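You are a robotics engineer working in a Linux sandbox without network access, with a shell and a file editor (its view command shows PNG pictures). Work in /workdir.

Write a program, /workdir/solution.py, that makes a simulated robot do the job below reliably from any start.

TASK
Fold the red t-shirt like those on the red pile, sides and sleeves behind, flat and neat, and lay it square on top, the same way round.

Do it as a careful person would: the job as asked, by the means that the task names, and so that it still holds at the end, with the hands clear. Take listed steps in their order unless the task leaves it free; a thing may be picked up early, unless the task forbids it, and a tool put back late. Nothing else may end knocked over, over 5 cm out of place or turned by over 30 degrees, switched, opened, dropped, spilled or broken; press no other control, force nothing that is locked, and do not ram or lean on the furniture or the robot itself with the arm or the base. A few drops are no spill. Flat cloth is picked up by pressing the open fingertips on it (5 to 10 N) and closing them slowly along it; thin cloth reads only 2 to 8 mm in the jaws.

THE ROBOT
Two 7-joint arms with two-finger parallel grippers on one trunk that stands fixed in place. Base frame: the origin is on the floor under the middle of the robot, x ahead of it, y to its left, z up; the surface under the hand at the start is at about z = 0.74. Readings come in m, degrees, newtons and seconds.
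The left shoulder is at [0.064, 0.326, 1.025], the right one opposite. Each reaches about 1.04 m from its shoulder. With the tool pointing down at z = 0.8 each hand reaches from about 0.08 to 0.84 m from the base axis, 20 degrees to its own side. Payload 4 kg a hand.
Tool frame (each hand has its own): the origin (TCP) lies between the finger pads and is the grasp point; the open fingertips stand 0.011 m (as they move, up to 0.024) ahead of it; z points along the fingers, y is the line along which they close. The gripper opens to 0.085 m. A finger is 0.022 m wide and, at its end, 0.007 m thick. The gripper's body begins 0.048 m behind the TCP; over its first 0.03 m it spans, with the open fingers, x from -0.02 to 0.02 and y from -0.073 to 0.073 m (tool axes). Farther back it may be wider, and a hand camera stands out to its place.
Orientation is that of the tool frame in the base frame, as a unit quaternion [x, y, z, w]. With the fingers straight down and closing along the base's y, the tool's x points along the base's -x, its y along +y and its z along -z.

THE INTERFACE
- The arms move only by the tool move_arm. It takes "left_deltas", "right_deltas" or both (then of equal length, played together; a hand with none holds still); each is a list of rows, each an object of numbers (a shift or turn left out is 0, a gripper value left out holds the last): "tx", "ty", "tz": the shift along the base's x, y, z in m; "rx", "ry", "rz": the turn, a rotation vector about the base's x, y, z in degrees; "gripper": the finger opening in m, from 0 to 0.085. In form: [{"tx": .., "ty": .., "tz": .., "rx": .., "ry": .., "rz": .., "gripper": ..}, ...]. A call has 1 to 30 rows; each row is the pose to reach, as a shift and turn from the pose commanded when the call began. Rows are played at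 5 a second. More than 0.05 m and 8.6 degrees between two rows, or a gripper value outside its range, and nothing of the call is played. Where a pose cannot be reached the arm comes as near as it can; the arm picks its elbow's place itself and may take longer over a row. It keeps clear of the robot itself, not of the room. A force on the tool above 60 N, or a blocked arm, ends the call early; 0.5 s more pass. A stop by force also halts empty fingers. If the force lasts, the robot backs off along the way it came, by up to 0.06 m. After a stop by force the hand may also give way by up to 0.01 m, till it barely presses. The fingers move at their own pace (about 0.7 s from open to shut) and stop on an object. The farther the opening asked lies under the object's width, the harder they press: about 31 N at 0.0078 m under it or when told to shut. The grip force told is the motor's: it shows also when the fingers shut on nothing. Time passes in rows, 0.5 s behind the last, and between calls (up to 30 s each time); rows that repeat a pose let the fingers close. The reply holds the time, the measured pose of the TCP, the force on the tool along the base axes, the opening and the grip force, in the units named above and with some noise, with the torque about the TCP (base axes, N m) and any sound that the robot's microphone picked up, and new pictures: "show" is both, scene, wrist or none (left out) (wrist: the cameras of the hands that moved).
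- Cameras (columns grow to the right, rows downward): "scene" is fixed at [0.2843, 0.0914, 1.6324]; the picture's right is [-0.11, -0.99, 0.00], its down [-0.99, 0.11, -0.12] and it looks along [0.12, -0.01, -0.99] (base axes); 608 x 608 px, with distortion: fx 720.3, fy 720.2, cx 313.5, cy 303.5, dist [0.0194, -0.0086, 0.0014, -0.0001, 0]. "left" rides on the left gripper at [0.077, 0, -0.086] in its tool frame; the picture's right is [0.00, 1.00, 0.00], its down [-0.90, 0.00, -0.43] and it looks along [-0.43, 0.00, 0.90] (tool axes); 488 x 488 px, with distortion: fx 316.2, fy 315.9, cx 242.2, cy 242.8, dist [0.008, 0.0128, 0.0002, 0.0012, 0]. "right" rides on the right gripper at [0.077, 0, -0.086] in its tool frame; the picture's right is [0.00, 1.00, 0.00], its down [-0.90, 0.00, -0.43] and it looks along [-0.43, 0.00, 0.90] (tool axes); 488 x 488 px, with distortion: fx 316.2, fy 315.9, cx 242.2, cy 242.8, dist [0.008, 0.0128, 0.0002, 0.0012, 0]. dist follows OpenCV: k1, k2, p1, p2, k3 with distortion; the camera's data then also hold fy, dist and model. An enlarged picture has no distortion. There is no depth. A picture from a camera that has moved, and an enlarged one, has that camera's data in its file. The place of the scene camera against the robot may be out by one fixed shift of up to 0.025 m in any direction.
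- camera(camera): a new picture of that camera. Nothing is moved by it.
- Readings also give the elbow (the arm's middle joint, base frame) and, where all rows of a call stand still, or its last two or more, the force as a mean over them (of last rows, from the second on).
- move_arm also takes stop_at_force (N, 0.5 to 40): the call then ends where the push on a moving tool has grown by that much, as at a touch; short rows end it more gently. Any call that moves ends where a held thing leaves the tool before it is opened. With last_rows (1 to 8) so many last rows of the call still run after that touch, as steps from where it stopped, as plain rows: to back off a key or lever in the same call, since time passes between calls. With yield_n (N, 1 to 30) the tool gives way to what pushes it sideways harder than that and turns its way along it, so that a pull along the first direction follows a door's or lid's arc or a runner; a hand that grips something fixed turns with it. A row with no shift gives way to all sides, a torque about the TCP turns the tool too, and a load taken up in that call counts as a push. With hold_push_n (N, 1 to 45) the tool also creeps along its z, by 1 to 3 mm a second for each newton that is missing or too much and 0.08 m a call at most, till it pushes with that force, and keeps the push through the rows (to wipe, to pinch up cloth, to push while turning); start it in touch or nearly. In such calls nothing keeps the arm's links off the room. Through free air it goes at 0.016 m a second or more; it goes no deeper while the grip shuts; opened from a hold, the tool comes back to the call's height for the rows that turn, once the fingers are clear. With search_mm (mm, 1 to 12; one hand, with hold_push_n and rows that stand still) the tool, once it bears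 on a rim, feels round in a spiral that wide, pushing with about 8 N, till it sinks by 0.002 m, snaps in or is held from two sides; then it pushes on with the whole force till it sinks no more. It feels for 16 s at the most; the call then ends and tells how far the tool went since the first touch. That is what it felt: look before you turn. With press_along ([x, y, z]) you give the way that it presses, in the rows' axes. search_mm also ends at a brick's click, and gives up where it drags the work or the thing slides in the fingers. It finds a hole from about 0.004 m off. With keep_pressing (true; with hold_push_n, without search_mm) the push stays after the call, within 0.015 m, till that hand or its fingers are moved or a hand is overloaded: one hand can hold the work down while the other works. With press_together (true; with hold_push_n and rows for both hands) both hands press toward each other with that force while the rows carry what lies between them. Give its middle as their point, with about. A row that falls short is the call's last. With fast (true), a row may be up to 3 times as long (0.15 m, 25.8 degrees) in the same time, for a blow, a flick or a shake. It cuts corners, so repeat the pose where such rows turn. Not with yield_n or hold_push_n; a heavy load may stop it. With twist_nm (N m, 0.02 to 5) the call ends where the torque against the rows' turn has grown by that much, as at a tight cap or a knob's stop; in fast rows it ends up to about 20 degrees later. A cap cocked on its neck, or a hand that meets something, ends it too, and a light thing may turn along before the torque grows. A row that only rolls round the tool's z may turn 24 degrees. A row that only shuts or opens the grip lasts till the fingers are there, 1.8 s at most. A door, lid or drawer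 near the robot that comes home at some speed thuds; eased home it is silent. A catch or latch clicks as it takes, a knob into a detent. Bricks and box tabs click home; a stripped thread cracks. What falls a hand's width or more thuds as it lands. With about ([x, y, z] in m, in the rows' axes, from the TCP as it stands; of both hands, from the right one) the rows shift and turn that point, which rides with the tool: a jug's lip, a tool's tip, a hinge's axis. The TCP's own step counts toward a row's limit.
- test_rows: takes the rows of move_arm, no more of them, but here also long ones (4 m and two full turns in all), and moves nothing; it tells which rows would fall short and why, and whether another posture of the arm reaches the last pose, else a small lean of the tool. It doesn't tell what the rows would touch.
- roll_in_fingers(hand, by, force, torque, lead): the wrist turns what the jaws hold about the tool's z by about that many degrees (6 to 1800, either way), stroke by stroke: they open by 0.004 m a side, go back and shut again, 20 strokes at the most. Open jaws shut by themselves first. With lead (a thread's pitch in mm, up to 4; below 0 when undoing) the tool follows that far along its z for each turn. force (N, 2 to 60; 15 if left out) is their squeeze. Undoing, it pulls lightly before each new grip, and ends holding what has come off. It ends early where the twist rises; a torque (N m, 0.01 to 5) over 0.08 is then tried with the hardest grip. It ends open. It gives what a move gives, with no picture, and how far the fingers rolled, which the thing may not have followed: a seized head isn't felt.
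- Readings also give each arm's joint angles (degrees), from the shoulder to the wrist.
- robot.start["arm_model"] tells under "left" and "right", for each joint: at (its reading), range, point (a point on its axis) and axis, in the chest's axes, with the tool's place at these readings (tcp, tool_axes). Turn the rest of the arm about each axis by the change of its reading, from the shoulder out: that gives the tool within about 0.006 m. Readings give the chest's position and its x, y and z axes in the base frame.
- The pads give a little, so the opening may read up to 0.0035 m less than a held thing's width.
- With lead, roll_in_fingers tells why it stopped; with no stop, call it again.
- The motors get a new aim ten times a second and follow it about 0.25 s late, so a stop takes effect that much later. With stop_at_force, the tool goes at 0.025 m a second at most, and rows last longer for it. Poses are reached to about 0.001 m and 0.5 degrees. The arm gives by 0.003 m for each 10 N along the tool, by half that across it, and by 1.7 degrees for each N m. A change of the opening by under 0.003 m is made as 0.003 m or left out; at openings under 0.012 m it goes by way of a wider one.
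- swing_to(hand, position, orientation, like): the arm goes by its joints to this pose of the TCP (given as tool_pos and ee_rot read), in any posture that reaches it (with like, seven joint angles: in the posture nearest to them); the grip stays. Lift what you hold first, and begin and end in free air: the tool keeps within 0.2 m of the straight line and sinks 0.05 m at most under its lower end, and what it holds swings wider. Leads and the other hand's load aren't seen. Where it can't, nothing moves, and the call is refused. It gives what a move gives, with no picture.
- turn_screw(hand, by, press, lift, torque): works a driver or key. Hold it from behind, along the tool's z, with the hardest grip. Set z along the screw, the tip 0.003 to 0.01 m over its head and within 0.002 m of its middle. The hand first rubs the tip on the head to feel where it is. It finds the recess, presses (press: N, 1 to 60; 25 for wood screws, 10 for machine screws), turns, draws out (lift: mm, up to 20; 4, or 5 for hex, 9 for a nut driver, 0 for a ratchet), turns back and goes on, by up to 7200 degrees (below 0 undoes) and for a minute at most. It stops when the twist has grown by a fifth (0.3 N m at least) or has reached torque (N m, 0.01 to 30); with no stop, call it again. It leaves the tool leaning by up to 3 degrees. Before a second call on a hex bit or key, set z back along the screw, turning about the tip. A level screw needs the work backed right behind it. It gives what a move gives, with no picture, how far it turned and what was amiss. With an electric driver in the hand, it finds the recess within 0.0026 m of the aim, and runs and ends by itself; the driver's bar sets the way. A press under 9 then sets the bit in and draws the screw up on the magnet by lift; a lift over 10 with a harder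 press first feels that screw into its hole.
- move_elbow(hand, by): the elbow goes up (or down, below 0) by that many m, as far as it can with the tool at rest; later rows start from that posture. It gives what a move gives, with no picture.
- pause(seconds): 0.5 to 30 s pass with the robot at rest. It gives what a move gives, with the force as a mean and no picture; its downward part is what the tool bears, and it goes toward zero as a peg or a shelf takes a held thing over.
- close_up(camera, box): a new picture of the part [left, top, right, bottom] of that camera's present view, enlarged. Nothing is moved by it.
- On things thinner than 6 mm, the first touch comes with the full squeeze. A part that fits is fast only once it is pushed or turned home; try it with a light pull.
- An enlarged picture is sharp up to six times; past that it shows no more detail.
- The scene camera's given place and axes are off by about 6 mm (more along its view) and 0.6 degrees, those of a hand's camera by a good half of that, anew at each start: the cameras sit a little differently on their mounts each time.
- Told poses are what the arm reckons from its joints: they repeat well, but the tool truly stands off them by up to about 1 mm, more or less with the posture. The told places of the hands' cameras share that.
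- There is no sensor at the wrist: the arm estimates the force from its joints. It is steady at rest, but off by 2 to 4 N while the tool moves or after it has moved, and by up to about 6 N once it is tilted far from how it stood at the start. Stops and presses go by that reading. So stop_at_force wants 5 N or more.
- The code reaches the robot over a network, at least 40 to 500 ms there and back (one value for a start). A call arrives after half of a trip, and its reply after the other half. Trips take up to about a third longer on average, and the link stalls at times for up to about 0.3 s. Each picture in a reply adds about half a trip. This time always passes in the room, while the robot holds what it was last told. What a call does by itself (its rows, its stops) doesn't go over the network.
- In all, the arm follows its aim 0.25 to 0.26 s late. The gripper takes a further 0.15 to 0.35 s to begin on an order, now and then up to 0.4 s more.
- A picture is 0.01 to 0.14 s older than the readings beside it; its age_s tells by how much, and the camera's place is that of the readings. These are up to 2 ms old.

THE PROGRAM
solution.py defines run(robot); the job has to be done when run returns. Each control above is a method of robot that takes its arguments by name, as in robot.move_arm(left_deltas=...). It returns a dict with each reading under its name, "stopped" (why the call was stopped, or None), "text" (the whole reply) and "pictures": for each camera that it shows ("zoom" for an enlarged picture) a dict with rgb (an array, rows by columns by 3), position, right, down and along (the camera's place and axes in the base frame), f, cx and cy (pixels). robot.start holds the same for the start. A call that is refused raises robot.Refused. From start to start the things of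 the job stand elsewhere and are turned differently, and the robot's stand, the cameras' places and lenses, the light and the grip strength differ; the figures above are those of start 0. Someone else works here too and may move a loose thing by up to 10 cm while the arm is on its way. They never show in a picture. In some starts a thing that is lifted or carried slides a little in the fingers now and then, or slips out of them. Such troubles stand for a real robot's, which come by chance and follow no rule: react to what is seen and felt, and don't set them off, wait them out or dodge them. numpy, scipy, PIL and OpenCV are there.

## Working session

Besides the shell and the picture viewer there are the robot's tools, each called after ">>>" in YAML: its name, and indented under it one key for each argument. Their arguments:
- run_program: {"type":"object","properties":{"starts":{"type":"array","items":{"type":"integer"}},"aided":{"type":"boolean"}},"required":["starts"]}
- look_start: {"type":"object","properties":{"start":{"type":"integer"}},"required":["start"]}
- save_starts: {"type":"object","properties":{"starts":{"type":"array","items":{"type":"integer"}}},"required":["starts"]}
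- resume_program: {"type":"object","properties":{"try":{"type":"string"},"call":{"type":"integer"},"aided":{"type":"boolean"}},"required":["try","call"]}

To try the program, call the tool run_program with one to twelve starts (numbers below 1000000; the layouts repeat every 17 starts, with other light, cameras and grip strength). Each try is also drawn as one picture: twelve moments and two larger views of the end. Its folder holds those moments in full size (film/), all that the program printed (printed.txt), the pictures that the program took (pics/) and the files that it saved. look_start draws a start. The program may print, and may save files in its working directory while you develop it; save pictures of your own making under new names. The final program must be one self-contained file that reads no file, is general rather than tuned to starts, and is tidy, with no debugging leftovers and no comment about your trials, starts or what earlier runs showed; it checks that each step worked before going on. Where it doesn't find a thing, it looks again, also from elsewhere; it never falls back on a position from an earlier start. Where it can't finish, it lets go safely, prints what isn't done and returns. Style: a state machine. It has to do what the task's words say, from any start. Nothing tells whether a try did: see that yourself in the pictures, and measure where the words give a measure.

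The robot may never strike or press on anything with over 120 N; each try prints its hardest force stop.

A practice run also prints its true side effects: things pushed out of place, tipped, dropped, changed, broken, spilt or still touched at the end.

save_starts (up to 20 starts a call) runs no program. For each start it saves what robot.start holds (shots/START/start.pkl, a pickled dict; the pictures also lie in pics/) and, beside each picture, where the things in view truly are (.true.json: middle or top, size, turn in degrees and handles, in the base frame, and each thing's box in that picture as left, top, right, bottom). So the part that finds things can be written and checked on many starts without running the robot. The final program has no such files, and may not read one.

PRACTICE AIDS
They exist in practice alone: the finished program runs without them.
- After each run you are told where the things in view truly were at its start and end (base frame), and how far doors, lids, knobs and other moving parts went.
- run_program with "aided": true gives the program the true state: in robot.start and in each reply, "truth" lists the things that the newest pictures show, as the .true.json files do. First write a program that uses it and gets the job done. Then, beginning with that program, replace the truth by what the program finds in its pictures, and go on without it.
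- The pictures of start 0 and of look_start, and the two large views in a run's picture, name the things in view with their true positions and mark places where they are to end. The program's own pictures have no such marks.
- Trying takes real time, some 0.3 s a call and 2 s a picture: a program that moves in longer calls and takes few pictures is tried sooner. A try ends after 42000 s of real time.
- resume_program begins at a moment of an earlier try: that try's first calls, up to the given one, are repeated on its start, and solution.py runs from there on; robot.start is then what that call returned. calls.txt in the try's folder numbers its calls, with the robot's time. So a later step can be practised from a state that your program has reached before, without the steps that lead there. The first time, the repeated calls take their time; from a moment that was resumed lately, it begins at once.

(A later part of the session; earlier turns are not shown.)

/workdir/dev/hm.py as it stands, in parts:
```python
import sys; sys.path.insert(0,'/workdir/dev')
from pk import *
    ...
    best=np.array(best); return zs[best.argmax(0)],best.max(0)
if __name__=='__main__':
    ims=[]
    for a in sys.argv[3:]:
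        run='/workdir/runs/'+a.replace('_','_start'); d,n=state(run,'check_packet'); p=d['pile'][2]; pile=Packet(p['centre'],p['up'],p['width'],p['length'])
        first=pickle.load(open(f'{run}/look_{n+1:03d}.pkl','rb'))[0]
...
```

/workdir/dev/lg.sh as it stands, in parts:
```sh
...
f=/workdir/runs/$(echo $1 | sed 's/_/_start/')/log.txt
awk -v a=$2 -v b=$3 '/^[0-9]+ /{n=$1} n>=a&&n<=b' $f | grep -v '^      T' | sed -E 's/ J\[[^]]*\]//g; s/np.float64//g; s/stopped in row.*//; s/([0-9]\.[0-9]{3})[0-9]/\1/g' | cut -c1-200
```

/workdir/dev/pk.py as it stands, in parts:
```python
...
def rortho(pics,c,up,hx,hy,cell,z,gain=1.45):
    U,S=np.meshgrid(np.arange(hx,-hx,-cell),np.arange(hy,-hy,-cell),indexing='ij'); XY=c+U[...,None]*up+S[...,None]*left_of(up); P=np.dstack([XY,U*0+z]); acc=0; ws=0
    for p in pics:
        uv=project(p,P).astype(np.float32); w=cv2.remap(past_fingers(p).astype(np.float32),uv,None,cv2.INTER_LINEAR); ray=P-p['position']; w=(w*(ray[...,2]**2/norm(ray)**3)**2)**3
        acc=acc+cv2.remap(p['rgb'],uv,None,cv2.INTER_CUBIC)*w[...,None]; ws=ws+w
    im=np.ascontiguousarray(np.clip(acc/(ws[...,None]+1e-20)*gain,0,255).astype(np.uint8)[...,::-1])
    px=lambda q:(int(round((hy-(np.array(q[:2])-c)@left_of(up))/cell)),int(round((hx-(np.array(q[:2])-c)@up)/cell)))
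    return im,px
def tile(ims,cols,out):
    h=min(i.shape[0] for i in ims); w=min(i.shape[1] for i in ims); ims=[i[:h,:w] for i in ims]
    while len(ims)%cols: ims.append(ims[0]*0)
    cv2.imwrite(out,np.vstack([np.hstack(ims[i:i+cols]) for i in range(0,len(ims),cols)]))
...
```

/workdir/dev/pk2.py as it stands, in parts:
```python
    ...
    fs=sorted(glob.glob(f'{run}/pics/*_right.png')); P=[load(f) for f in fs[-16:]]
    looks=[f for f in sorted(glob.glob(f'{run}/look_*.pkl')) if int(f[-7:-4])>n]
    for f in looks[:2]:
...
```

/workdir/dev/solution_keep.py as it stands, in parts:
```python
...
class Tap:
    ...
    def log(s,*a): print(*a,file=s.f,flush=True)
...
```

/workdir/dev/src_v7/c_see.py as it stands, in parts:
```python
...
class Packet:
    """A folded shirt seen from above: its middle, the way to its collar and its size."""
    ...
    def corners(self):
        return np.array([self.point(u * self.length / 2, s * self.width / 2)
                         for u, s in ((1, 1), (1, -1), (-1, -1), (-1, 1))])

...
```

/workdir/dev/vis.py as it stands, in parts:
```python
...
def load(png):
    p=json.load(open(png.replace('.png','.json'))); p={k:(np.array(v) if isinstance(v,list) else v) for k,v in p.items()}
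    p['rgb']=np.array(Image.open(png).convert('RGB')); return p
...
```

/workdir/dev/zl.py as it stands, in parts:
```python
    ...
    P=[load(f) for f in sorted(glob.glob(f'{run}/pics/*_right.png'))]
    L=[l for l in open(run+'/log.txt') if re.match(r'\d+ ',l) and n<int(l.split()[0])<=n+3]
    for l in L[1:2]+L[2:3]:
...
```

>>> run_program:
  starts: [34,35,37,38,39,40,41,42,46,47,48,50]
  aided: true

```text
start 34: the program ran to its end; ended at 377 s after 114 calls; force stops 0; side effects: none; picture: runs/018_start34/film.png
truly, at the start (base frame, m): red t-shirt middle [0.426, 0.16, 0.781], its own corners (two of the hem, then the upper outer ends) [[0.292, 0.21, 0.742], [0.427, 0.179, 0.741], [0.337, 0.086, 0.743], [0.36, 0.242, 0.741]], the middle of its top edge [0.567, 0.145, 0.749], 13% lying open
truly, at the end (base frame, m): red t-shirt middle [0.557, -0.352, 0.792], its own corners (two of the hem, then the upper outer ends) [[0.663, -0.276, 0.781], [0.708, -0.34, 0.78], [0.616, -0.311, 0.78], [0.607, -0.376, 0.805]], the middle of its top edge [0.728, -0.332, 0.776], 27% lying open; folded red t-shirt middle [0.538, -0.339, 0.769], turned -87.0 degrees; folded red t-shirt middle [0.543, -0.344, 0.749], turned -90.0 degrees
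setback in return_pile a hand fell short

start 35: the program ran to its end; ended at 124 s after 40 calls; force stops 0; side effects: none; picture: runs/018_start35/film.png
truly, at the start (base frame, m): red t-shirt middle [0.609, 0.198, 0.781], its own corners (two of the hem, then the upper outer ends) [[0.485, 0.27, 0.742], [0.613, 0.217, 0.741], [0.508, 0.141, 0.743], [0.558, 0.29, 0.741]], the middle of its top edge [0.744, 0.159, 0.749], 13% lying open
truly, at the end (base frame, m): red t-shirt middle [0.573, 0.328, 0.746], its own corners (two of the hem, then the upper outer ends) [[0.42, 0.727, 0.751], [0.688, 0.415, 0.742], [0.347, 0.019, 0.738], [0.883, 0.44, 0.741]], the middle of its top edge [0.702, 0.109, 0.742], 61% lying open
setback in inspect the cloth lies out of reach
setback in inspect the cloth lies out of reach
setback in inspect the cloth lies out of reach
setback in inspect the cloth lies out of reach
setback in inspect the cloth lies out of reach
setback in inspect the cloth lies out of reach
too often inspect

start 37: the program ran to its end; ended at 330 s after 115 calls; force stops 0; side effects: none; picture: runs/018_start37/film.png
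truly, at the start (base frame, m): red t-shirt middle [0.41, 0.039, 0.781], its own corners (two of the hem, then the upper outer ends) [[0.268, 0.024, 0.742], [0.403, 0.056, 0.741], [0.363, -0.066, 0.743], [0.315, 0.083, 0.741]], the middle of its top edge [0.543, 0.087, 0.749], 13% lying open; folded red t-shirt middle [0.536, -0.39, 0.769], turned -96.0 degrees; folded red t-shirt middle [0.54, -0.403, 0.749], turned -99.0 degrees
truly, at the end (base frame, m): red t-shirt middle [0.527, -0.399, 0.789], its own corners (two of the hem, then the upper outer ends) [[0.653, -0.379, 0.783], [0.669, -0.467, 0.783], [0.605, -0.369, 0.78], [0.571, -0.456, 0.792]], the middle of its top edge [0.711, -0.406, 0.781], 30% lying open; folded red t-shirt middle [0.53, -0.385, 0.769], turned -96.0 degrees; folded red t-shirt middle [0.534, -0.398, 0.749], turned -98.0 degrees

start 38: the program ran to its end; ended at 146 s after 47 calls; force stops 0; side effects: st tee is still touched; picture: runs/018_start38/film.png
truly, at the start (base frame, m): red t-shirt middle [0.413, -0.352, 0.781], its own corners (two of the hem, then the upper outer ends) [[0.275, -0.313, 0.742], [0.412, -0.333, 0.741], [0.33, -0.433, 0.743], [0.34, -0.276, 0.741]], the middle of its top edge [0.554, -0.356, 0.749], 13% lying open; folded red t-shirt middle [0.49, -0.733, 0.769], turned -97.0 degrees; folded red t-shirt middle [0.494, -0.744, 0.749], turned -100.0 degrees
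truly, at the end (base frame, m): red t-shirt middle [0.442, 0.003, 0.759], its own corners (two of the hem, then the upper outer ends) [[0.547, 0.294, 0.743], [0.437, 0.162, 0.741], [0.323, -0.255, 0.74], [0.438, -0.009, 0.741]], the middle of its top edge [0.405, -0.215, 0.756], 29% lying open
too late take_opposite

start 39: the program ran to its end; ended at 362 s after 113 calls; force stops 0; side effects: none; picture: runs/018_start39/film.png
truly, at the start (base frame, m): red t-shirt middle [0.486, 0.143, 0.781], its own corners (two of the hem, then the upper outer ends) [[0.352, 0.193, 0.742], [0.487, 0.162, 0.741], [0.397, 0.07, 0.743], [0.421, 0.225, 0.741]], the middle of its top edge [0.626, 0.127, 0.749], 13% lying open; folded red t-shirt middle [0.488, -0.279, 0.769], turned -97.0 degrees; folded red t-shirt middle [0.491, -0.291, 0.749], turned -100.0 degrees
truly, at the end (base frame, m): red t-shirt middle [0.469, -0.282, 0.79], its own corners (two of the hem, then the upper outer ends) [[0.616, -0.234, 0.781], [0.593, -0.326, 0.783], [0.551, -0.266, 0.78], [0.507, -0.317, 0.797]], the middle of its top edge [0.65, -0.304, 0.781], 30% lying open; folded red t-shirt middle [0.487, -0.278, 0.769], turned -97.0 degrees; folded red t-shirt middle [0.491, -0.291, 0.749], turned -100.0 degrees

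start 40: the program ran to its end; ended at 412 s after 115 calls; force stops 0; side effects: none; picture: runs/018_start40/film.png
truly, at the start (base frame, m): red t-shirt middle [0.549, 0.065, 0.781], its own corners (two of the hem, then the upper outer ends) [[0.42, 0.127, 0.742], [0.552, 0.084, 0.741], [0.453, 0.0, 0.743], [0.491, 0.153, 0.741]], the middle of its top edge [0.687, 0.037, 0.749], 13% lying open; folded red t-shirt middle [0.657, -0.333, 0.769], turned -110.0 degrees
truly, at the end (base frame, m): red t-shirt middle [0.64, -0.329, 0.79], its own corners (two of the hem, then the upper outer ends) [[0.783, -0.303, 0.78], [0.769, -0.4, 0.784], [0.741, -0.316, 0.78], [0.676, -0.376, 0.799]], the middle of its top edge [0.813, -0.386, 0.781], 29% lying open; folded red t-shirt middle [0.651, -0.329, 0.769], turned -108.0 degrees; folded red t-shirt middle [0.649, -0.326, 0.749], turned -110.0 degrees

start 41: the program ran to its end; ended at 157 s after 48 calls; force stops 0; side effects: st pile was pushed out of place; st tee is still touched; picture: runs/018_start41/film.png
truly, at the start (base frame, m): red t-shirt middle [0.56, 0.465, 0.781], its own corners (two of the hem, then the upper outer ends) [[0.44, 0.544, 0.742], [0.565, 0.483, 0.741], [0.456, 0.414, 0.743], [0.514, 0.56, 0.741]], the middle of its top edge [0.693, 0.419, 0.749], 13% lying open; folded red t-shirt middle [0.525, -0.012, 0.769], turned -68.0 degrees; folded red t-shirt middle [0.529, -0.024, 0.749], turned -71.0 degrees
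truly, at the end (base frame, m): red t-shirt middle [0.488, -0.231, 0.814], its own corners (two of the hem, then the upper outer ends) [[0.498, 0.122, 0.751], [0.569, -0.113, 0.782], [0.51, -0.484, 1.03], [0.486, -0.08, 0.741]], the middle of its top edge [0.563, -0.315, 0.799], 25% lying open; folded red t-shirt middle [0.542, -0.254, 0.749], turned -69.0 degrees; folded red t-shirt middle [0.537, -0.25, 0.769], turned -68.0 degrees
too late lay_diagonal

start 42: the program ran to its end; ended at 399 s after 117 calls; force stops 0; side effects: none; picture: runs/018_start42/film.png
truly, at the start (base frame, m): red t-shirt middle [0.546, 0.017, 0.781], its own corners (two of the hem, then the upper outer ends) [[0.439, 0.112, 0.742], [0.554, 0.034, 0.741], [0.436, -0.02, 0.743], [0.514, 0.117, 0.741]], the middle of its top edge [0.671, -0.049, 0.749], 13% lying open; folded red t-shirt middle [0.584, -0.385, 0.769], turned -92.0 degrees; folded red t-shirt middle [0.589, -0.396, 0.749], turned -94.0 degrees
truly, at the end (base frame, m): red t-shirt middle [0.567, -0.375, 0.791], its own corners (two of the hem, then the upper outer ends) [[0.674, -0.338, 0.783], [0.693, -0.383, 0.786], [0.649, -0.323, 0.78], [0.631, -0.417, 0.793]], the middle of its top edge [0.746, -0.395, 0.781], 29% lying open; folded red t-shirt middle [0.577, -0.375, 0.769], turned -90.0 degrees; folded red t-shirt middle [0.583, -0.38, 0.749], turned -92.0 degrees

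start 46: the program ran to its end; ended at 330 s after 117 calls; force stops 0; side effects: none; picture: runs/018_start46/film.png
truly, at the start (base frame, m): red t-shirt middle [0.391, -0.118, 0.781], its own corners (two of the hem, then the upper outer ends) [[0.248, -0.122, 0.742], [0.384, -0.1, 0.741], [0.336, -0.22, 0.743], [0.299, -0.067, 0.741]], the middle of its top edge [0.526, -0.08, 0.749], 13% lying open; folded red t-shirt middle [0.487, -0.45, 0.769], turned -80.0 degrees; folded red t-shirt middle [0.491, -0.449, 0.749], turned -83.0 degrees
truly, at the end (base frame, m): red t-shirt middle [0.485, -0.458, 0.79], its own corners (two of the hem, then the upper outer ends) [[0.605, -0.401, 0.781], [0.637, -0.47, 0.782], [0.543, -0.4, 0.78], [0.542, -0.498, 0.796]], the middle of its top edge [0.662, -0.416, 0.781], 29% lying open; folded red t-shirt middle [0.487, -0.444, 0.769], turned -79.0 degrees; folded red t-shirt middle [0.492, -0.436, 0.749], turned -82.0 degrees

start 47: the program ran to its end; ended at 385 s after 117 calls; force stops 0; side effects: none; picture: runs/018_start47/film.png
truly, at the start (base frame, m): red t-shirt middle [0.424, -0.223, 0.781], its own corners (two of the hem, then the upper outer ends) [[0.28, -0.219, 0.742], [0.418, -0.205, 0.741], [0.363, -0.321, 0.743], [0.335, -0.166, 0.741]], the middle of its top edge [0.561, -0.193, 0.749], 13% lying open; folded red t-shirt middle [0.497, -0.558, 0.769], turned -96.0 degrees; folded red t-shirt middle [0.501, -0.572, 0.749], turned -98.0 degrees
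truly, at the end (base frame, m): red t-shirt middle [0.492, -0.557, 0.79], its own corners (two of the hem, then the upper outer ends) [[0.631, -0.498, 0.781], [0.609, -0.573, 0.785], [0.572, -0.5, 0.78], [0.555, -0.584, 0.798]], the middle of its top edge [0.677, -0.569, 0.781], 30% lying open; folded red t-shirt middle [0.497, -0.551, 0.769], turned -92.0 degrees; folded red t-shirt middle [0.502, -0.552, 0.749], turned -95.0 degrees

start 48: the program ran to its end; ended at 353 s after 118 calls; force stops 0; side effects: st pile was pushed out of place; picture: runs/018_start48/film.png
truly, at the start (base frame, m): red t-shirt middle [0.59, -0.126, 0.781], its own corners (two of the hem, then the upper outer ends) [[0.447, -0.117, 0.742], [0.586, -0.108, 0.741], [0.526, -0.222, 0.743], [0.504, -0.066, 0.741]], the middle of its top edge [0.729, -0.101, 0.749], 13% lying open; folded red t-shirt middle [0.575, -0.492, 0.769], turned -70.0 degrees; folded red t-shirt middle [0.579, -0.502, 0.749], turned -72.0 degrees
truly, at the end (base frame, m): red t-shirt middle [0.554, -0.33, 0.79], its own corners (two of the hem, then the upper outer ends) [[0.651, -0.245, 0.787], [0.686, -0.294, 0.789], [0.59, -0.243, 0.78], [0.629, -0.348, 0.798]], the middle of its top edge [0.725, -0.274, 0.781], 29% lying open; folded red t-shirt middle [0.564, -0.324, 0.769], turned -67.0 degrees
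setback in return_pile a hand fell short

start 50: the program ran to its end; ended at 373 s after 122 calls; force stops 0; side effects: none; picture: runs/018_start50/film.png
truly, at the start (base frame, m): red t-shirt middle [0.575, 0.111, 0.781], its own corners (two of the hem, then the upper outer ends) [[0.437, 0.149, 0.742], [0.574, 0.13, 0.741], [0.492, 0.03, 0.743], [0.502, 0.187, 0.741]], the middle of its top edge [0.716, 0.107, 0.749], 13% lying open; folded red t-shirt middle [0.67, -0.423, 0.769], turned -93.0 degrees; folded red t-shirt middle [0.675, -0.436, 0.749], turned -96.0 degrees
truly, at the end (base frame, m): red t-shirt middle [0.642, -0.408, 0.792], its own corners (two of the hem, then the upper outer ends) [[0.728, -0.389, 0.791], [0.67, -0.449, 0.786], [0.728, -0.339, 0.78], [0.748, -0.419, 0.79]], the middle of its top edge [0.848, -0.442, 0.781], 31% lying open; folded red t-shirt middle [0.665, -0.415, 0.769], turned -92.0 degrees; folded red t-shirt middle [0.669, -0.414, 0.749], turned -94.0 degrees
setback in take_side_line the fingers pinched too little
```

```bash
cd /workdir; cat > dev/pk3.py <<'E'
"""usage: pk3.py out.png run_k ...  : every lay of a run in the pile's frame, sorted by variant; last column = after patting"""
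import sys; sys.path.insert(0,'/workdir/dev')
from hm import *
def lays(a):
    run='/workdir/runs/'+a.replace('_','_start'); out=[]
    V=re.findall(r'variant (\d+)',open(run+'/log.txt').read())
    S=sorted(glob.glob(f'{run}/state_*_check_packet.pkl'))+sorted(glob.glob(f'{run}/state_*_smooth.pkl'))
    looks=sorted(glob.glob(f'{run}/look_*.pkl'))
    for i,f in enumerate(S):
        d,_,s,n=pickle.load(open(f,'rb')); p=d['pile'][2]; pile=Packet(p['centre'],p['up'],p['width'],p['length'])
        l=[x for x in looks if int(x[-7:-4])>n]
        if l: out.append((i+1,(V[i] if s=='check_packet' and i<len(V) else 'end'),pile,pickle.load(open(l[0],'rb'))[0]))
    return out
if __name__=='__main__':
    ims=[]; cell=float(os.environ.get('CELL',0.0014))
    for a in sys.argv[2:]:
        L=lays(a); L=sorted(L,key=lambda x:x[1]) if os.environ.get('SORT','1')=='1' else L
        for i,v,pile,pics in L:
            im,px=rortho(pics[:1],pile.centre,pile.up,0.23,0.2,cell,0.796)
            cv2.polylines(im,[np.array([px(q) for q in pile.corners()])],True,(255,255,0),1)
            cv2.putText(im,f'{a} V{v} #{i}',(4,14),0,.5,(0,0,0),3); cv2.putText(im,f'{a} V{v} #{i}',(4,14),0,.5,(255,255,255),1); ims.append(im)
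        while len(ims)%6: ims.append(ims[0]*0)
    tile(ims,6,sys.argv[1])
E
python3 dev/pk3.py /tmp/a.png 018_34 018_37 018_39 018_40 018_42; python3 dev/pk3.py /tmp/b.png 018_46 018_47 018_48 018_50
```

```text
(no output)
```

View /tmp/a.png

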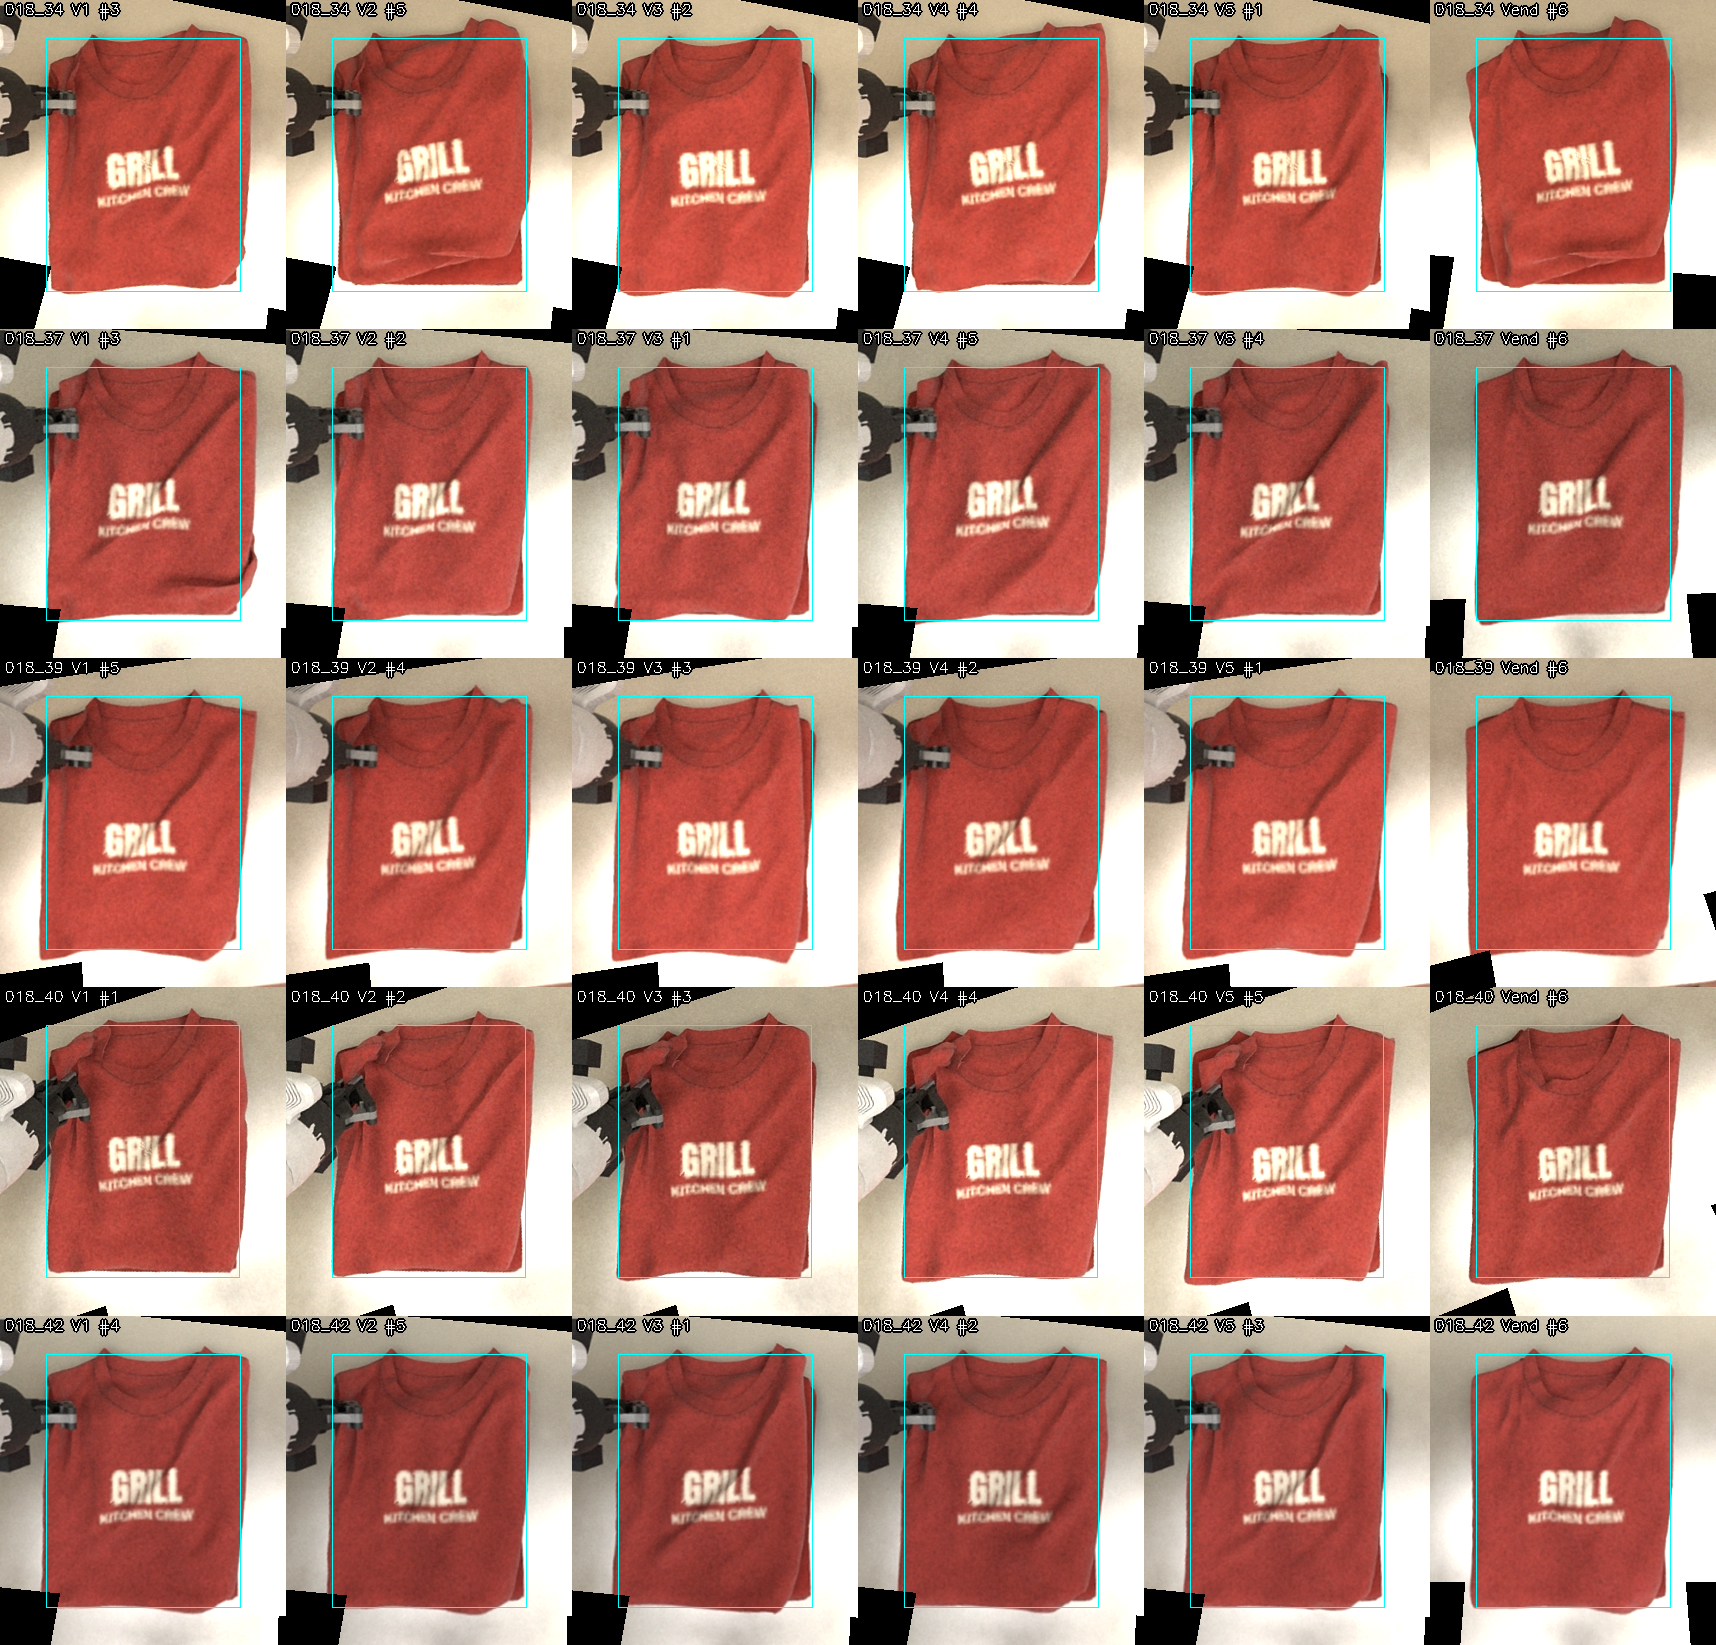

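View /tmp/b.png

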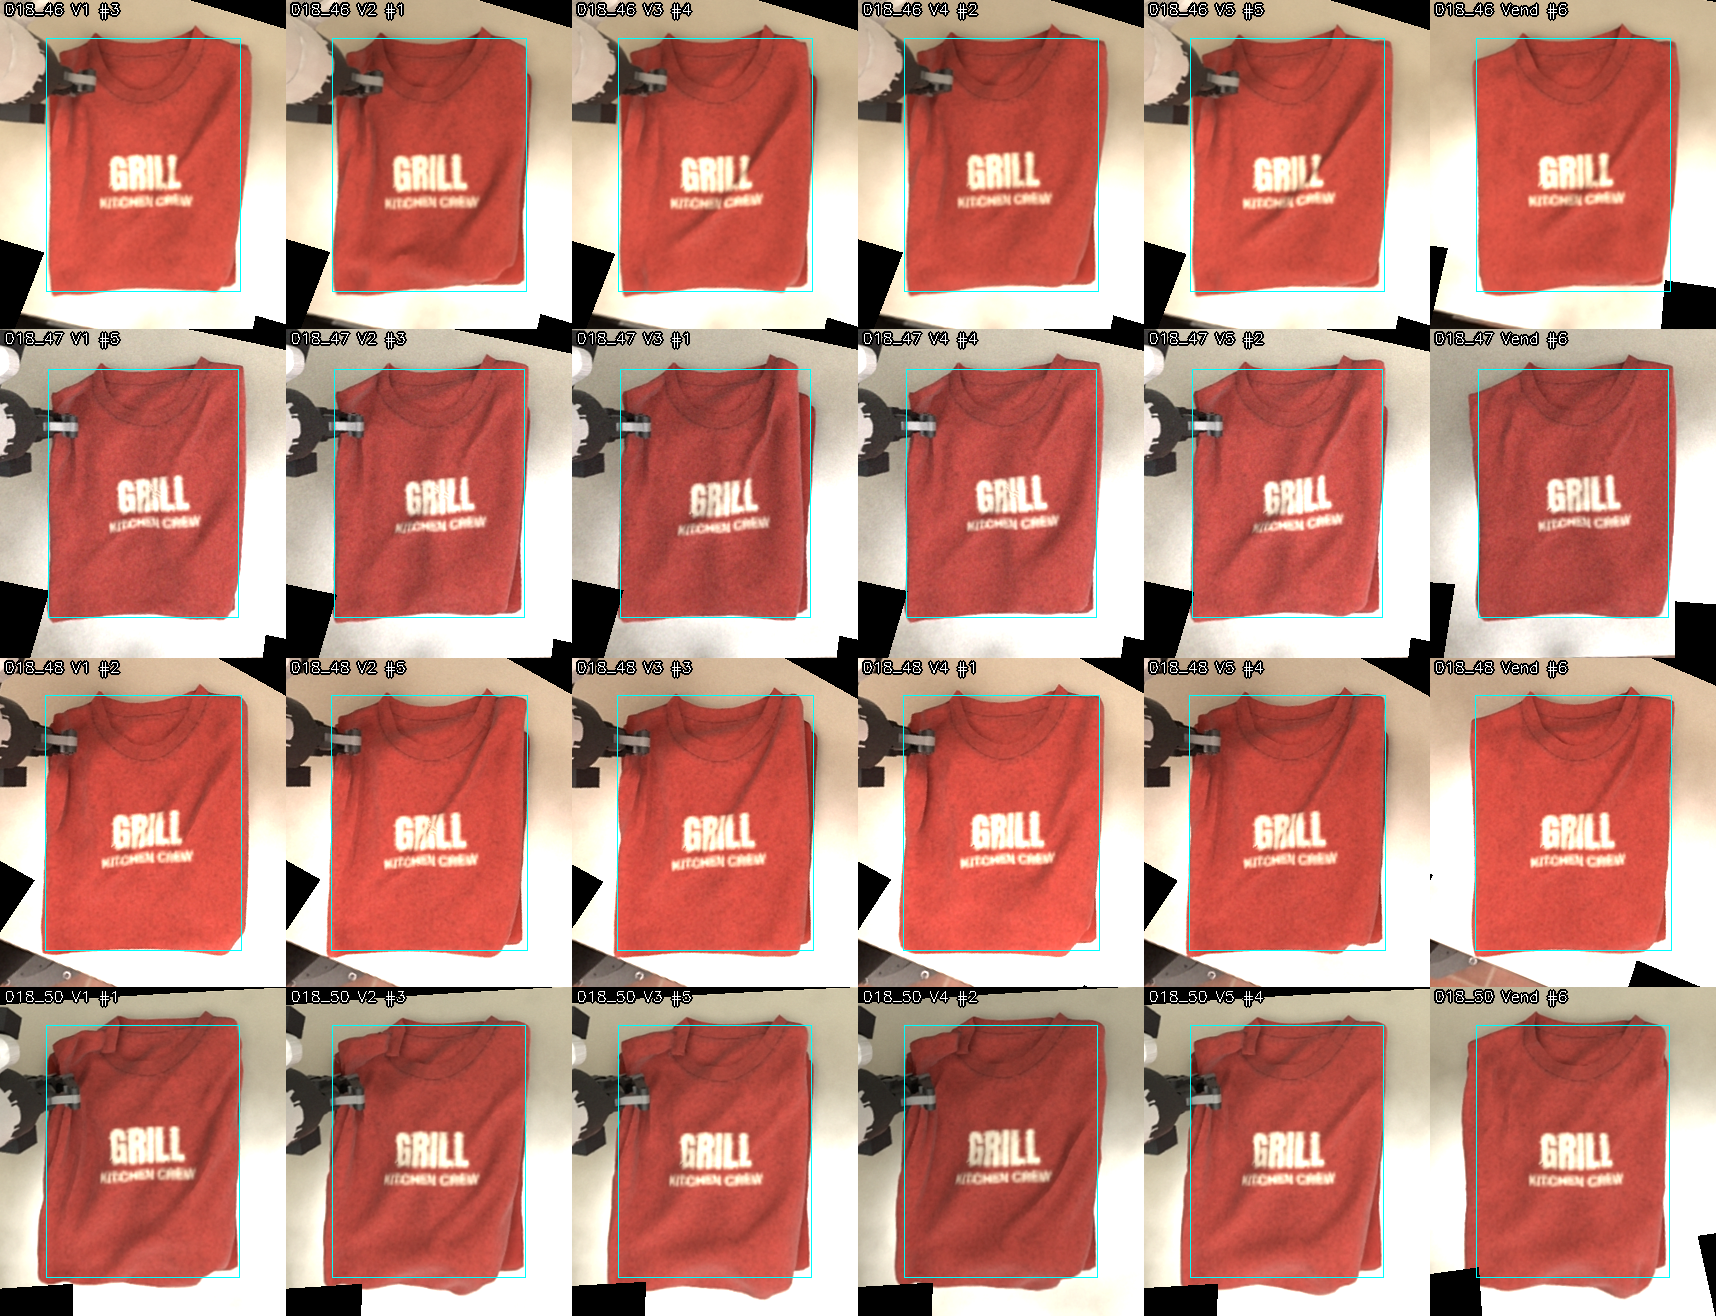

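```bash
cd /workdir; for k in 35 38 41; do echo "#### $k"; grep -E '^==|sides|half|SETB|pinch|lane' runs/018_start$k/log.txt | sed 's/np.float64//g' | cut -c1-170 | head -40; done; for k in 34 48; do echo "#### $k"; awk '/== return_pile/{f=1} f' runs/018_start$k/log.txt | grep -v ' T ' | cut -c1-330;  grep -B8 '== return_pile' runs/018_start$k/log.txt | grep -E '^[0-9]' | cut -c1-150; done
```

```text
#### 35
== survey
== make_room
== take_corner
   pinch {'left': ([0.495, 0.258], -16)} {'thick': 0.008}
== take_opposite
   pinch {'right': ([0.473, 0.017], 91)} {'thick': 0.004}
== lay_diagonal
   lane (-1, 0.68, 0.56, 0.76) [0.379 0.359] -5 travel 0.51
== inspect
   sides [(9.4, False, -53, 37), (15.3, False, -76, 14), (31.1, False, -56, -146)] print 0.0041 area 0.207
   pinch {'left': ([0.426, 0.712], -47), 'right': ([0.825, 0.287], 133)} {}
SETBACK the cloth lies out of reach
== inspect
   sides [(9.3, False, -53, 37), (15.1, False, -77, 13), (30.9, False, -56, -146)] print 0.0041 area 0.207
   pinch {'left': ([0.426, 0.713], -47), 'right': ([0.825, 0.286], 133)} {}
SETBACK the cloth lies out of reach
== inspect
   sides [(9.1, False, -53, 37), (14.9, False, -76, 14), (31.8, False, -34, -124)] print 0.0041 area 0.207
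   pinch {'left': ([0.426, 0.713], -47), 'right': ([0.826, 0.289], 133)} {}
SETBACK the cloth lies out of reach
== inspect
   sides [(9.4, False, -53, 37), (15.0, False, -76, 14), (31.6, False, -33, -123)] print 0.0042 area 0.207
   pinch {'left': ([0.426, 0.713], -47), 'right': ([0.825, 0.286], 133)} {}
SETBACK the cloth lies out of reach
== inspect
   sides [(9.1, False, -53, 37), (14.9, False, -76, 14), (31.2, False, -56, -146)] print 0.0041 area 0.207
   pinch {'left': ([0.426, 0.713], -47), 'right': ([0.823, 0.286], 133)} {}
SETBACK the cloth lies out of reach
== inspect
   sides [(9.1, False, -53, 37), (15.0, False, -76, 14), (31.7, False, -34, -124)] print 0.0041 area 0.207
   pinch {'left': ([0.426, 0.713], -47), 'right': ([0.826, 0.289], 133)} {}
SETBACK the cloth lies out of reach
#### 38
== survey
== make_room
== take_corner
   pinch {'left': ([0.284, -0.326], -8)} {'thick': 0.008}
== take_opposite
   pinch {'right': ([0.306, -0.247], 60)} {'thick': 0.004}
== lay_diagonal
   lane (-1, 0.68, 0.56, 0.76) [ 0.315 -0.132] 0 travel 0.56
== inspect
   sides [(16.9, False, 61, -29), (19.2, False, 69, -21), (20.0, False, 54, -36)] print 0.0 area 0.14
   pinch {'left': ([0.324, 0.2], -96), 'right': ([0.396, -0.478], 105)} {'thick': 0.004}
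== lay_diagonal
   lane (1, 0.68, 0.56, 0.76) [ 0.81  -0.117] 0 travel 0.55
== inspect
   sides [(17.9, False, 110, -160), (18.5, False, 124, -146), (20.7, False, 102, -168)] print 0.0016 area 0.134
== take_corner
   pinch {'left': ([0.836, 0.213], -135)} {'thick': 0.008}
== take_opposite
   pinch {'right': ([0.323, -0.252], 77)} {'thick': 0.004}
#### 41
== survey
== make_room
== take_corner
   pinch {'left': ([0.443, 0.534], -21)} {'thick': 0.008}
== take_opposite
   pinch {'right': ([0.406, 0.054], 85)} {'thick': 0.004}
== lay_diagonal
   lane (-1, 0.68, 0.56, 0.76) [0.284 0.322] 0 travel 0.56
== inspect
   sides [(16.2, False, 69, -21), (16.3, False, -71, 19), (18.6, False, 50, -40)] print 0.0045 area 0.18
== take_corner
   pinch {'left': ([0.297, 0.651], -40)} {'thick': 0.008}
== take_opposite
   pinch {'right': ([0.352, 0.062], 58)} {'thick': 0.004}
== take_opposite
   pinch {'left': ([0.494, 0.108], -99)} {'thick': 0.004}
#### 34
== return_pile
114 376.5s/16727 move18 l[0.4806,0.4095,1.1904] w84.8 F[-0.3,0.2,-1.4] g0 J[-13,9,-3,71,0,90,0] r[0.4618,-0.1616,0.9236] w84.8 F[-0.2,0.2,0.3] g0 J[175,-61,96,92,65,108,-168]  right hand out of reach, approached as far as the arm can: row 5 (row 5: joint 1 at its end (1 is at the shoulder); short by 0.013 m and 2.0 degrees)
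SETBACK a hand fell short
110 365.9s/16686 move1 r[0.4102,-0.2374,0.871] w84.8 F[-0.9,0.0,-0.7] g0 J[142,-55,92,119,60,73,17] 
111 368.8s/16705 move7 l[0.4779,0.4117,1.19] w84.8 F[0.7,1.5,-4.7] g0 J[-13,9,-2,71,0,90,0] r[0.5357,-0.341,1.1899] w84.8 F[-2.2,0.7,-1.6] g0 J[135,-3
112 370.7s/16710 move2 r[0.4073,-0.3669,1.0391] w84.8 F[-1.2,-0.1,-0.3] g0 J[95,-24,77,110,29,70,-33] 
113 372.0s/16715 move2 r[0.4146,-0.4981,1.0402] w84.8 F[-1.6,0.5,0.9] g0 J[89,-28,88,102,33,73,-33] 
#### 48
== return_pile
118 352.8s/16681 move23 l[0.4804,0.4102,1.1901] w84.8 F[-0.5,-1.5,-0.3] g0 J[-18,9,-9,71,2,90,-2] r[0.5482,-0.1526,0.9269] w85.2 F[0.3,-1.8,-0.2] g0 J[175,-67,91,84,80,110,-141]  right hand out of reach, approached as far as the arm can: row 5 (row 5: joint 1 at its end (1 is at the shoulder); short by 0.031 m and 3.0 degrees)
SETBACK a hand fell short
114 342.7s/16647 move1 r[0.4099,-0.2742,0.87] w85.2 F[-2.3,-0.7,-2.9] g0 J[142,-35,117,120,41,51,-116] 
115 345.0s/16659 move5 l[0.481,0.41,1.1895] w84.8 F[-1.0,-1.0,-0.7] g0 J[-18,9,-10,71,2,90,-2] r[0.5647,-0.3291,1.1901] w85.2 F[0.0,-1.9,-0.8] g0 J[14
116 346.6s/16664 move2 r[0.4511,-0.3972,1.0401] w85.2 F[-1.1,-0.5,-0.2] g0 J[108,-40,78,102,45,82,-46] 
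117 348.3s/16670 move2 r[0.5023,-0.5171,1.0412] w85.2 F[-1.5,-0.8,-3.3] g0 J[109,-45,88,87,51,87,-42] 
```

```bash
cd /workdir; cat dev/ov.py; for k in 34 35 37 38 39 40 41 42 46 47 48 50; do echo -n "$k: "; awk '/^[0-9]+ /{split($2,a,"/"); t=a[1]; n=$1} /^== /{printf "%s@%s ",substr($2,1,9),t} /SETB/{printf "! "} /== lay_on_pile/{exit}' runs/018_start$k/log.txt | cut -c18-; ls runs/018_start$k/look_* | sed 's/.*look_0*//; s/.pkl//' | tr '\n' ' '; echo; done
```

```text
"""usage: ov.py out.png cols half cell run:look ..."""
import sys,os
sys.path.insert(0,'/workdir/dev')
from ortho import *
out,cols,half,cell=sys.argv[1],int(sys.argv[2]),float(sys.argv[3]),float(sys.argv[4])
ims=[]
for a in sys.argv[5:]:
    r,n=a.split(':'); run='/workdir/runs/'+r.replace('_','_start'); n=int(n)
    pics,near,_,kw=pickle.load(open(f'{run}/look_{n:03d}.pkl','rb'))
    near=near+np.array(eval(os.environ.get("OFF","[0,0]")))
    im,px=ortho(pics,near,half,cell,0.743+(kw.get('height',0.003)-0.003),1.35)
    try:
        t=truth_at(run,n)['red t-shirt'][0]; mark(im,px,t)
    except Exception as e: pass
    cv2.drawMarker(im,px(near),(255,0,255),0,8)
    cv2.putText(im,f'{a} {np.round(near,2)}',(4,14),0,.45,(0,255,255),1); ims.append(im)
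h=min(i.shape[0] for i in ims); w=min(i.shape[1] for i in ims); ims=[i[:h,:w] for i in ims]
while len(ims)%cols: ims.append(ims[0]*0)
cv2.imwrite(out,np.vstack([np.hstack(ims[i:i+cols]) for i in range(0,len(ims),cols)]))
34: @22.5s take_corn@22.5s take_oppo@32.8s lay_diago@57.6s inspect@73.4s lay_by_si@97.1s inspect@110.9s fold_in_h@131.7s fetch_pil@143.6s take_side@159.7s lay_on_pi@176.9s 
6 12 13 22 32 41 46 57 67 77 87 97 113 
35: @20.9s take_corn@20.9s take_oppo@39.9s lay_diago@61.2s inspect@75.9s ! inspect@86.0s ! inspect@94.2s ! inspect@100.7s ! inspect@108.9s ! inspect@115.7s ! 
6 14 15 24 27 30 33 36 39 
37: @19.7s take_corn@19.7s take_oppo@28.3s lay_diago@49.3s inspect@62.2s lay_by_si@84.9s inspect@96.5s fold_in_h@118.1s fetch_pil@128.7s take_side@142.0s lay_on_pi@161.3s 
6 12 13 22 32 41 46 57 67 77 87 97 113 
38: @21.6s take_corn@21.6s take_oppo@39.5s lay_diago@59.4s inspect@75.7s lay_diago@92.4s inspect@102.3s take_corn@107.8s take_oppo@118.8s 
7 15 16 25 34 35 41 42 
39: @20.4s take_corn@20.4s take_oppo@44.5s lay_diago@67.8s inspect@84.8s lay_by_si@104.8s inspect@117.9s fold_in_h@137.0s fetch_pil@149.9s take_side@158.4s lay_on_pi@180.2s 
6 14 15 24 34 43 46 57 67 77 87 97 113 
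40: @21.1s take_corn@21.1s take_oppo@36.7s lay_diago@70.8s inspect@89.3s lay_by_si@109.3s inspect@124.7s fold_in_h@145.1s fetch_pil@158.2s take_side@177.1s lay_on_pi@199.2s 
6 12 13 22 32 41 46 57 67 77 87 97 113 
41: @23.7s take_corn@35.6s take_oppo@45.9s lay_diago@67.3s inspect@82.8s take_corn@89.8s take_oppo@103.0s take_oppo@129.6s 
10 16 17 26 27 33 34 42 43 
42: @22.4s take_corn@22.4s take_oppo@43.7s lay_diago@68.5s inspect@85.2s lay_by_si@105.2s inspect@120.1s fold_in_h@144.9s fetch_pil@158.1s take_side@174.9s lay_on_pi@196.7s 
6 14 15 24 34 43 48 59 69 79 89 99 115 
46: @20.2s take_corn@20.2s take_oppo@30.4s lay_diago@51.3s inspect@65.3s lay_by_si@83.1s inspect@95.2s fold_in_h@114.8s fetch_pil@124.8s take_side@141.0s lay_on_pi@162.1s 
6 12 13 22 32 41 46 59 69 79 89 99 115 
47: @20.4s take_corn@20.4s take_oppo@32.5s lay_diago@54.4s inspect@70.5s lay_by_si@87.4s inspect@100.8s fold_in_h@131.4s fetch_pil@143.3s take_side@160.3s lay_on_pi@181.3s 
6 12 13 22 32 43 48 59 69 79 89 99 115 
48: @20.4s take_corn@20.4s take_oppo@38.1s lay_diago@57.9s inspect@72.3s lay_by_si@93.5s inspect@105.1s fold_in_h@131.3s fetch_pil@143.3s take_side@159.9s lay_on_pi@179.5s 
6 14 15 24 34 45 50 61 71 81 91 101 117 
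50: @20.6s take_corn@20.6s take_oppo@30.9s lay_diago@52.6s inspect@67.0s lay_by_si@93.6s inspect@106.0s fold_in_h@124.1s fetch_pil@135.0s take_side@151.1s ! take_side@173.7s lay_on_pi@195.0s 
6 12 13 22 32 41 46 53 64 74 84 94 104 120 
```

```bash
cd /workdir; python3 dev/ov.py /tmp/a.png 4 0.48 0.0023 018_35:24 018_38:25 018_41:26 018_34:22 018_37:22 018_39:24 018_40:22 018_42:24 018_46:22 018_47:22 018_48:24 018_50:22; python3 dev/ov.py /tmp/b.png 5 0.3 0.0018 018_35:14 018_38:15 018_41:16 018_38:41 018_41:33 018_41:42 018_34:12 018_37:12 018_39:14 018_40:12 018_42:14 018_46:12 018_47:12 018_48:14 018_50:12
```

```text
(no output)
```

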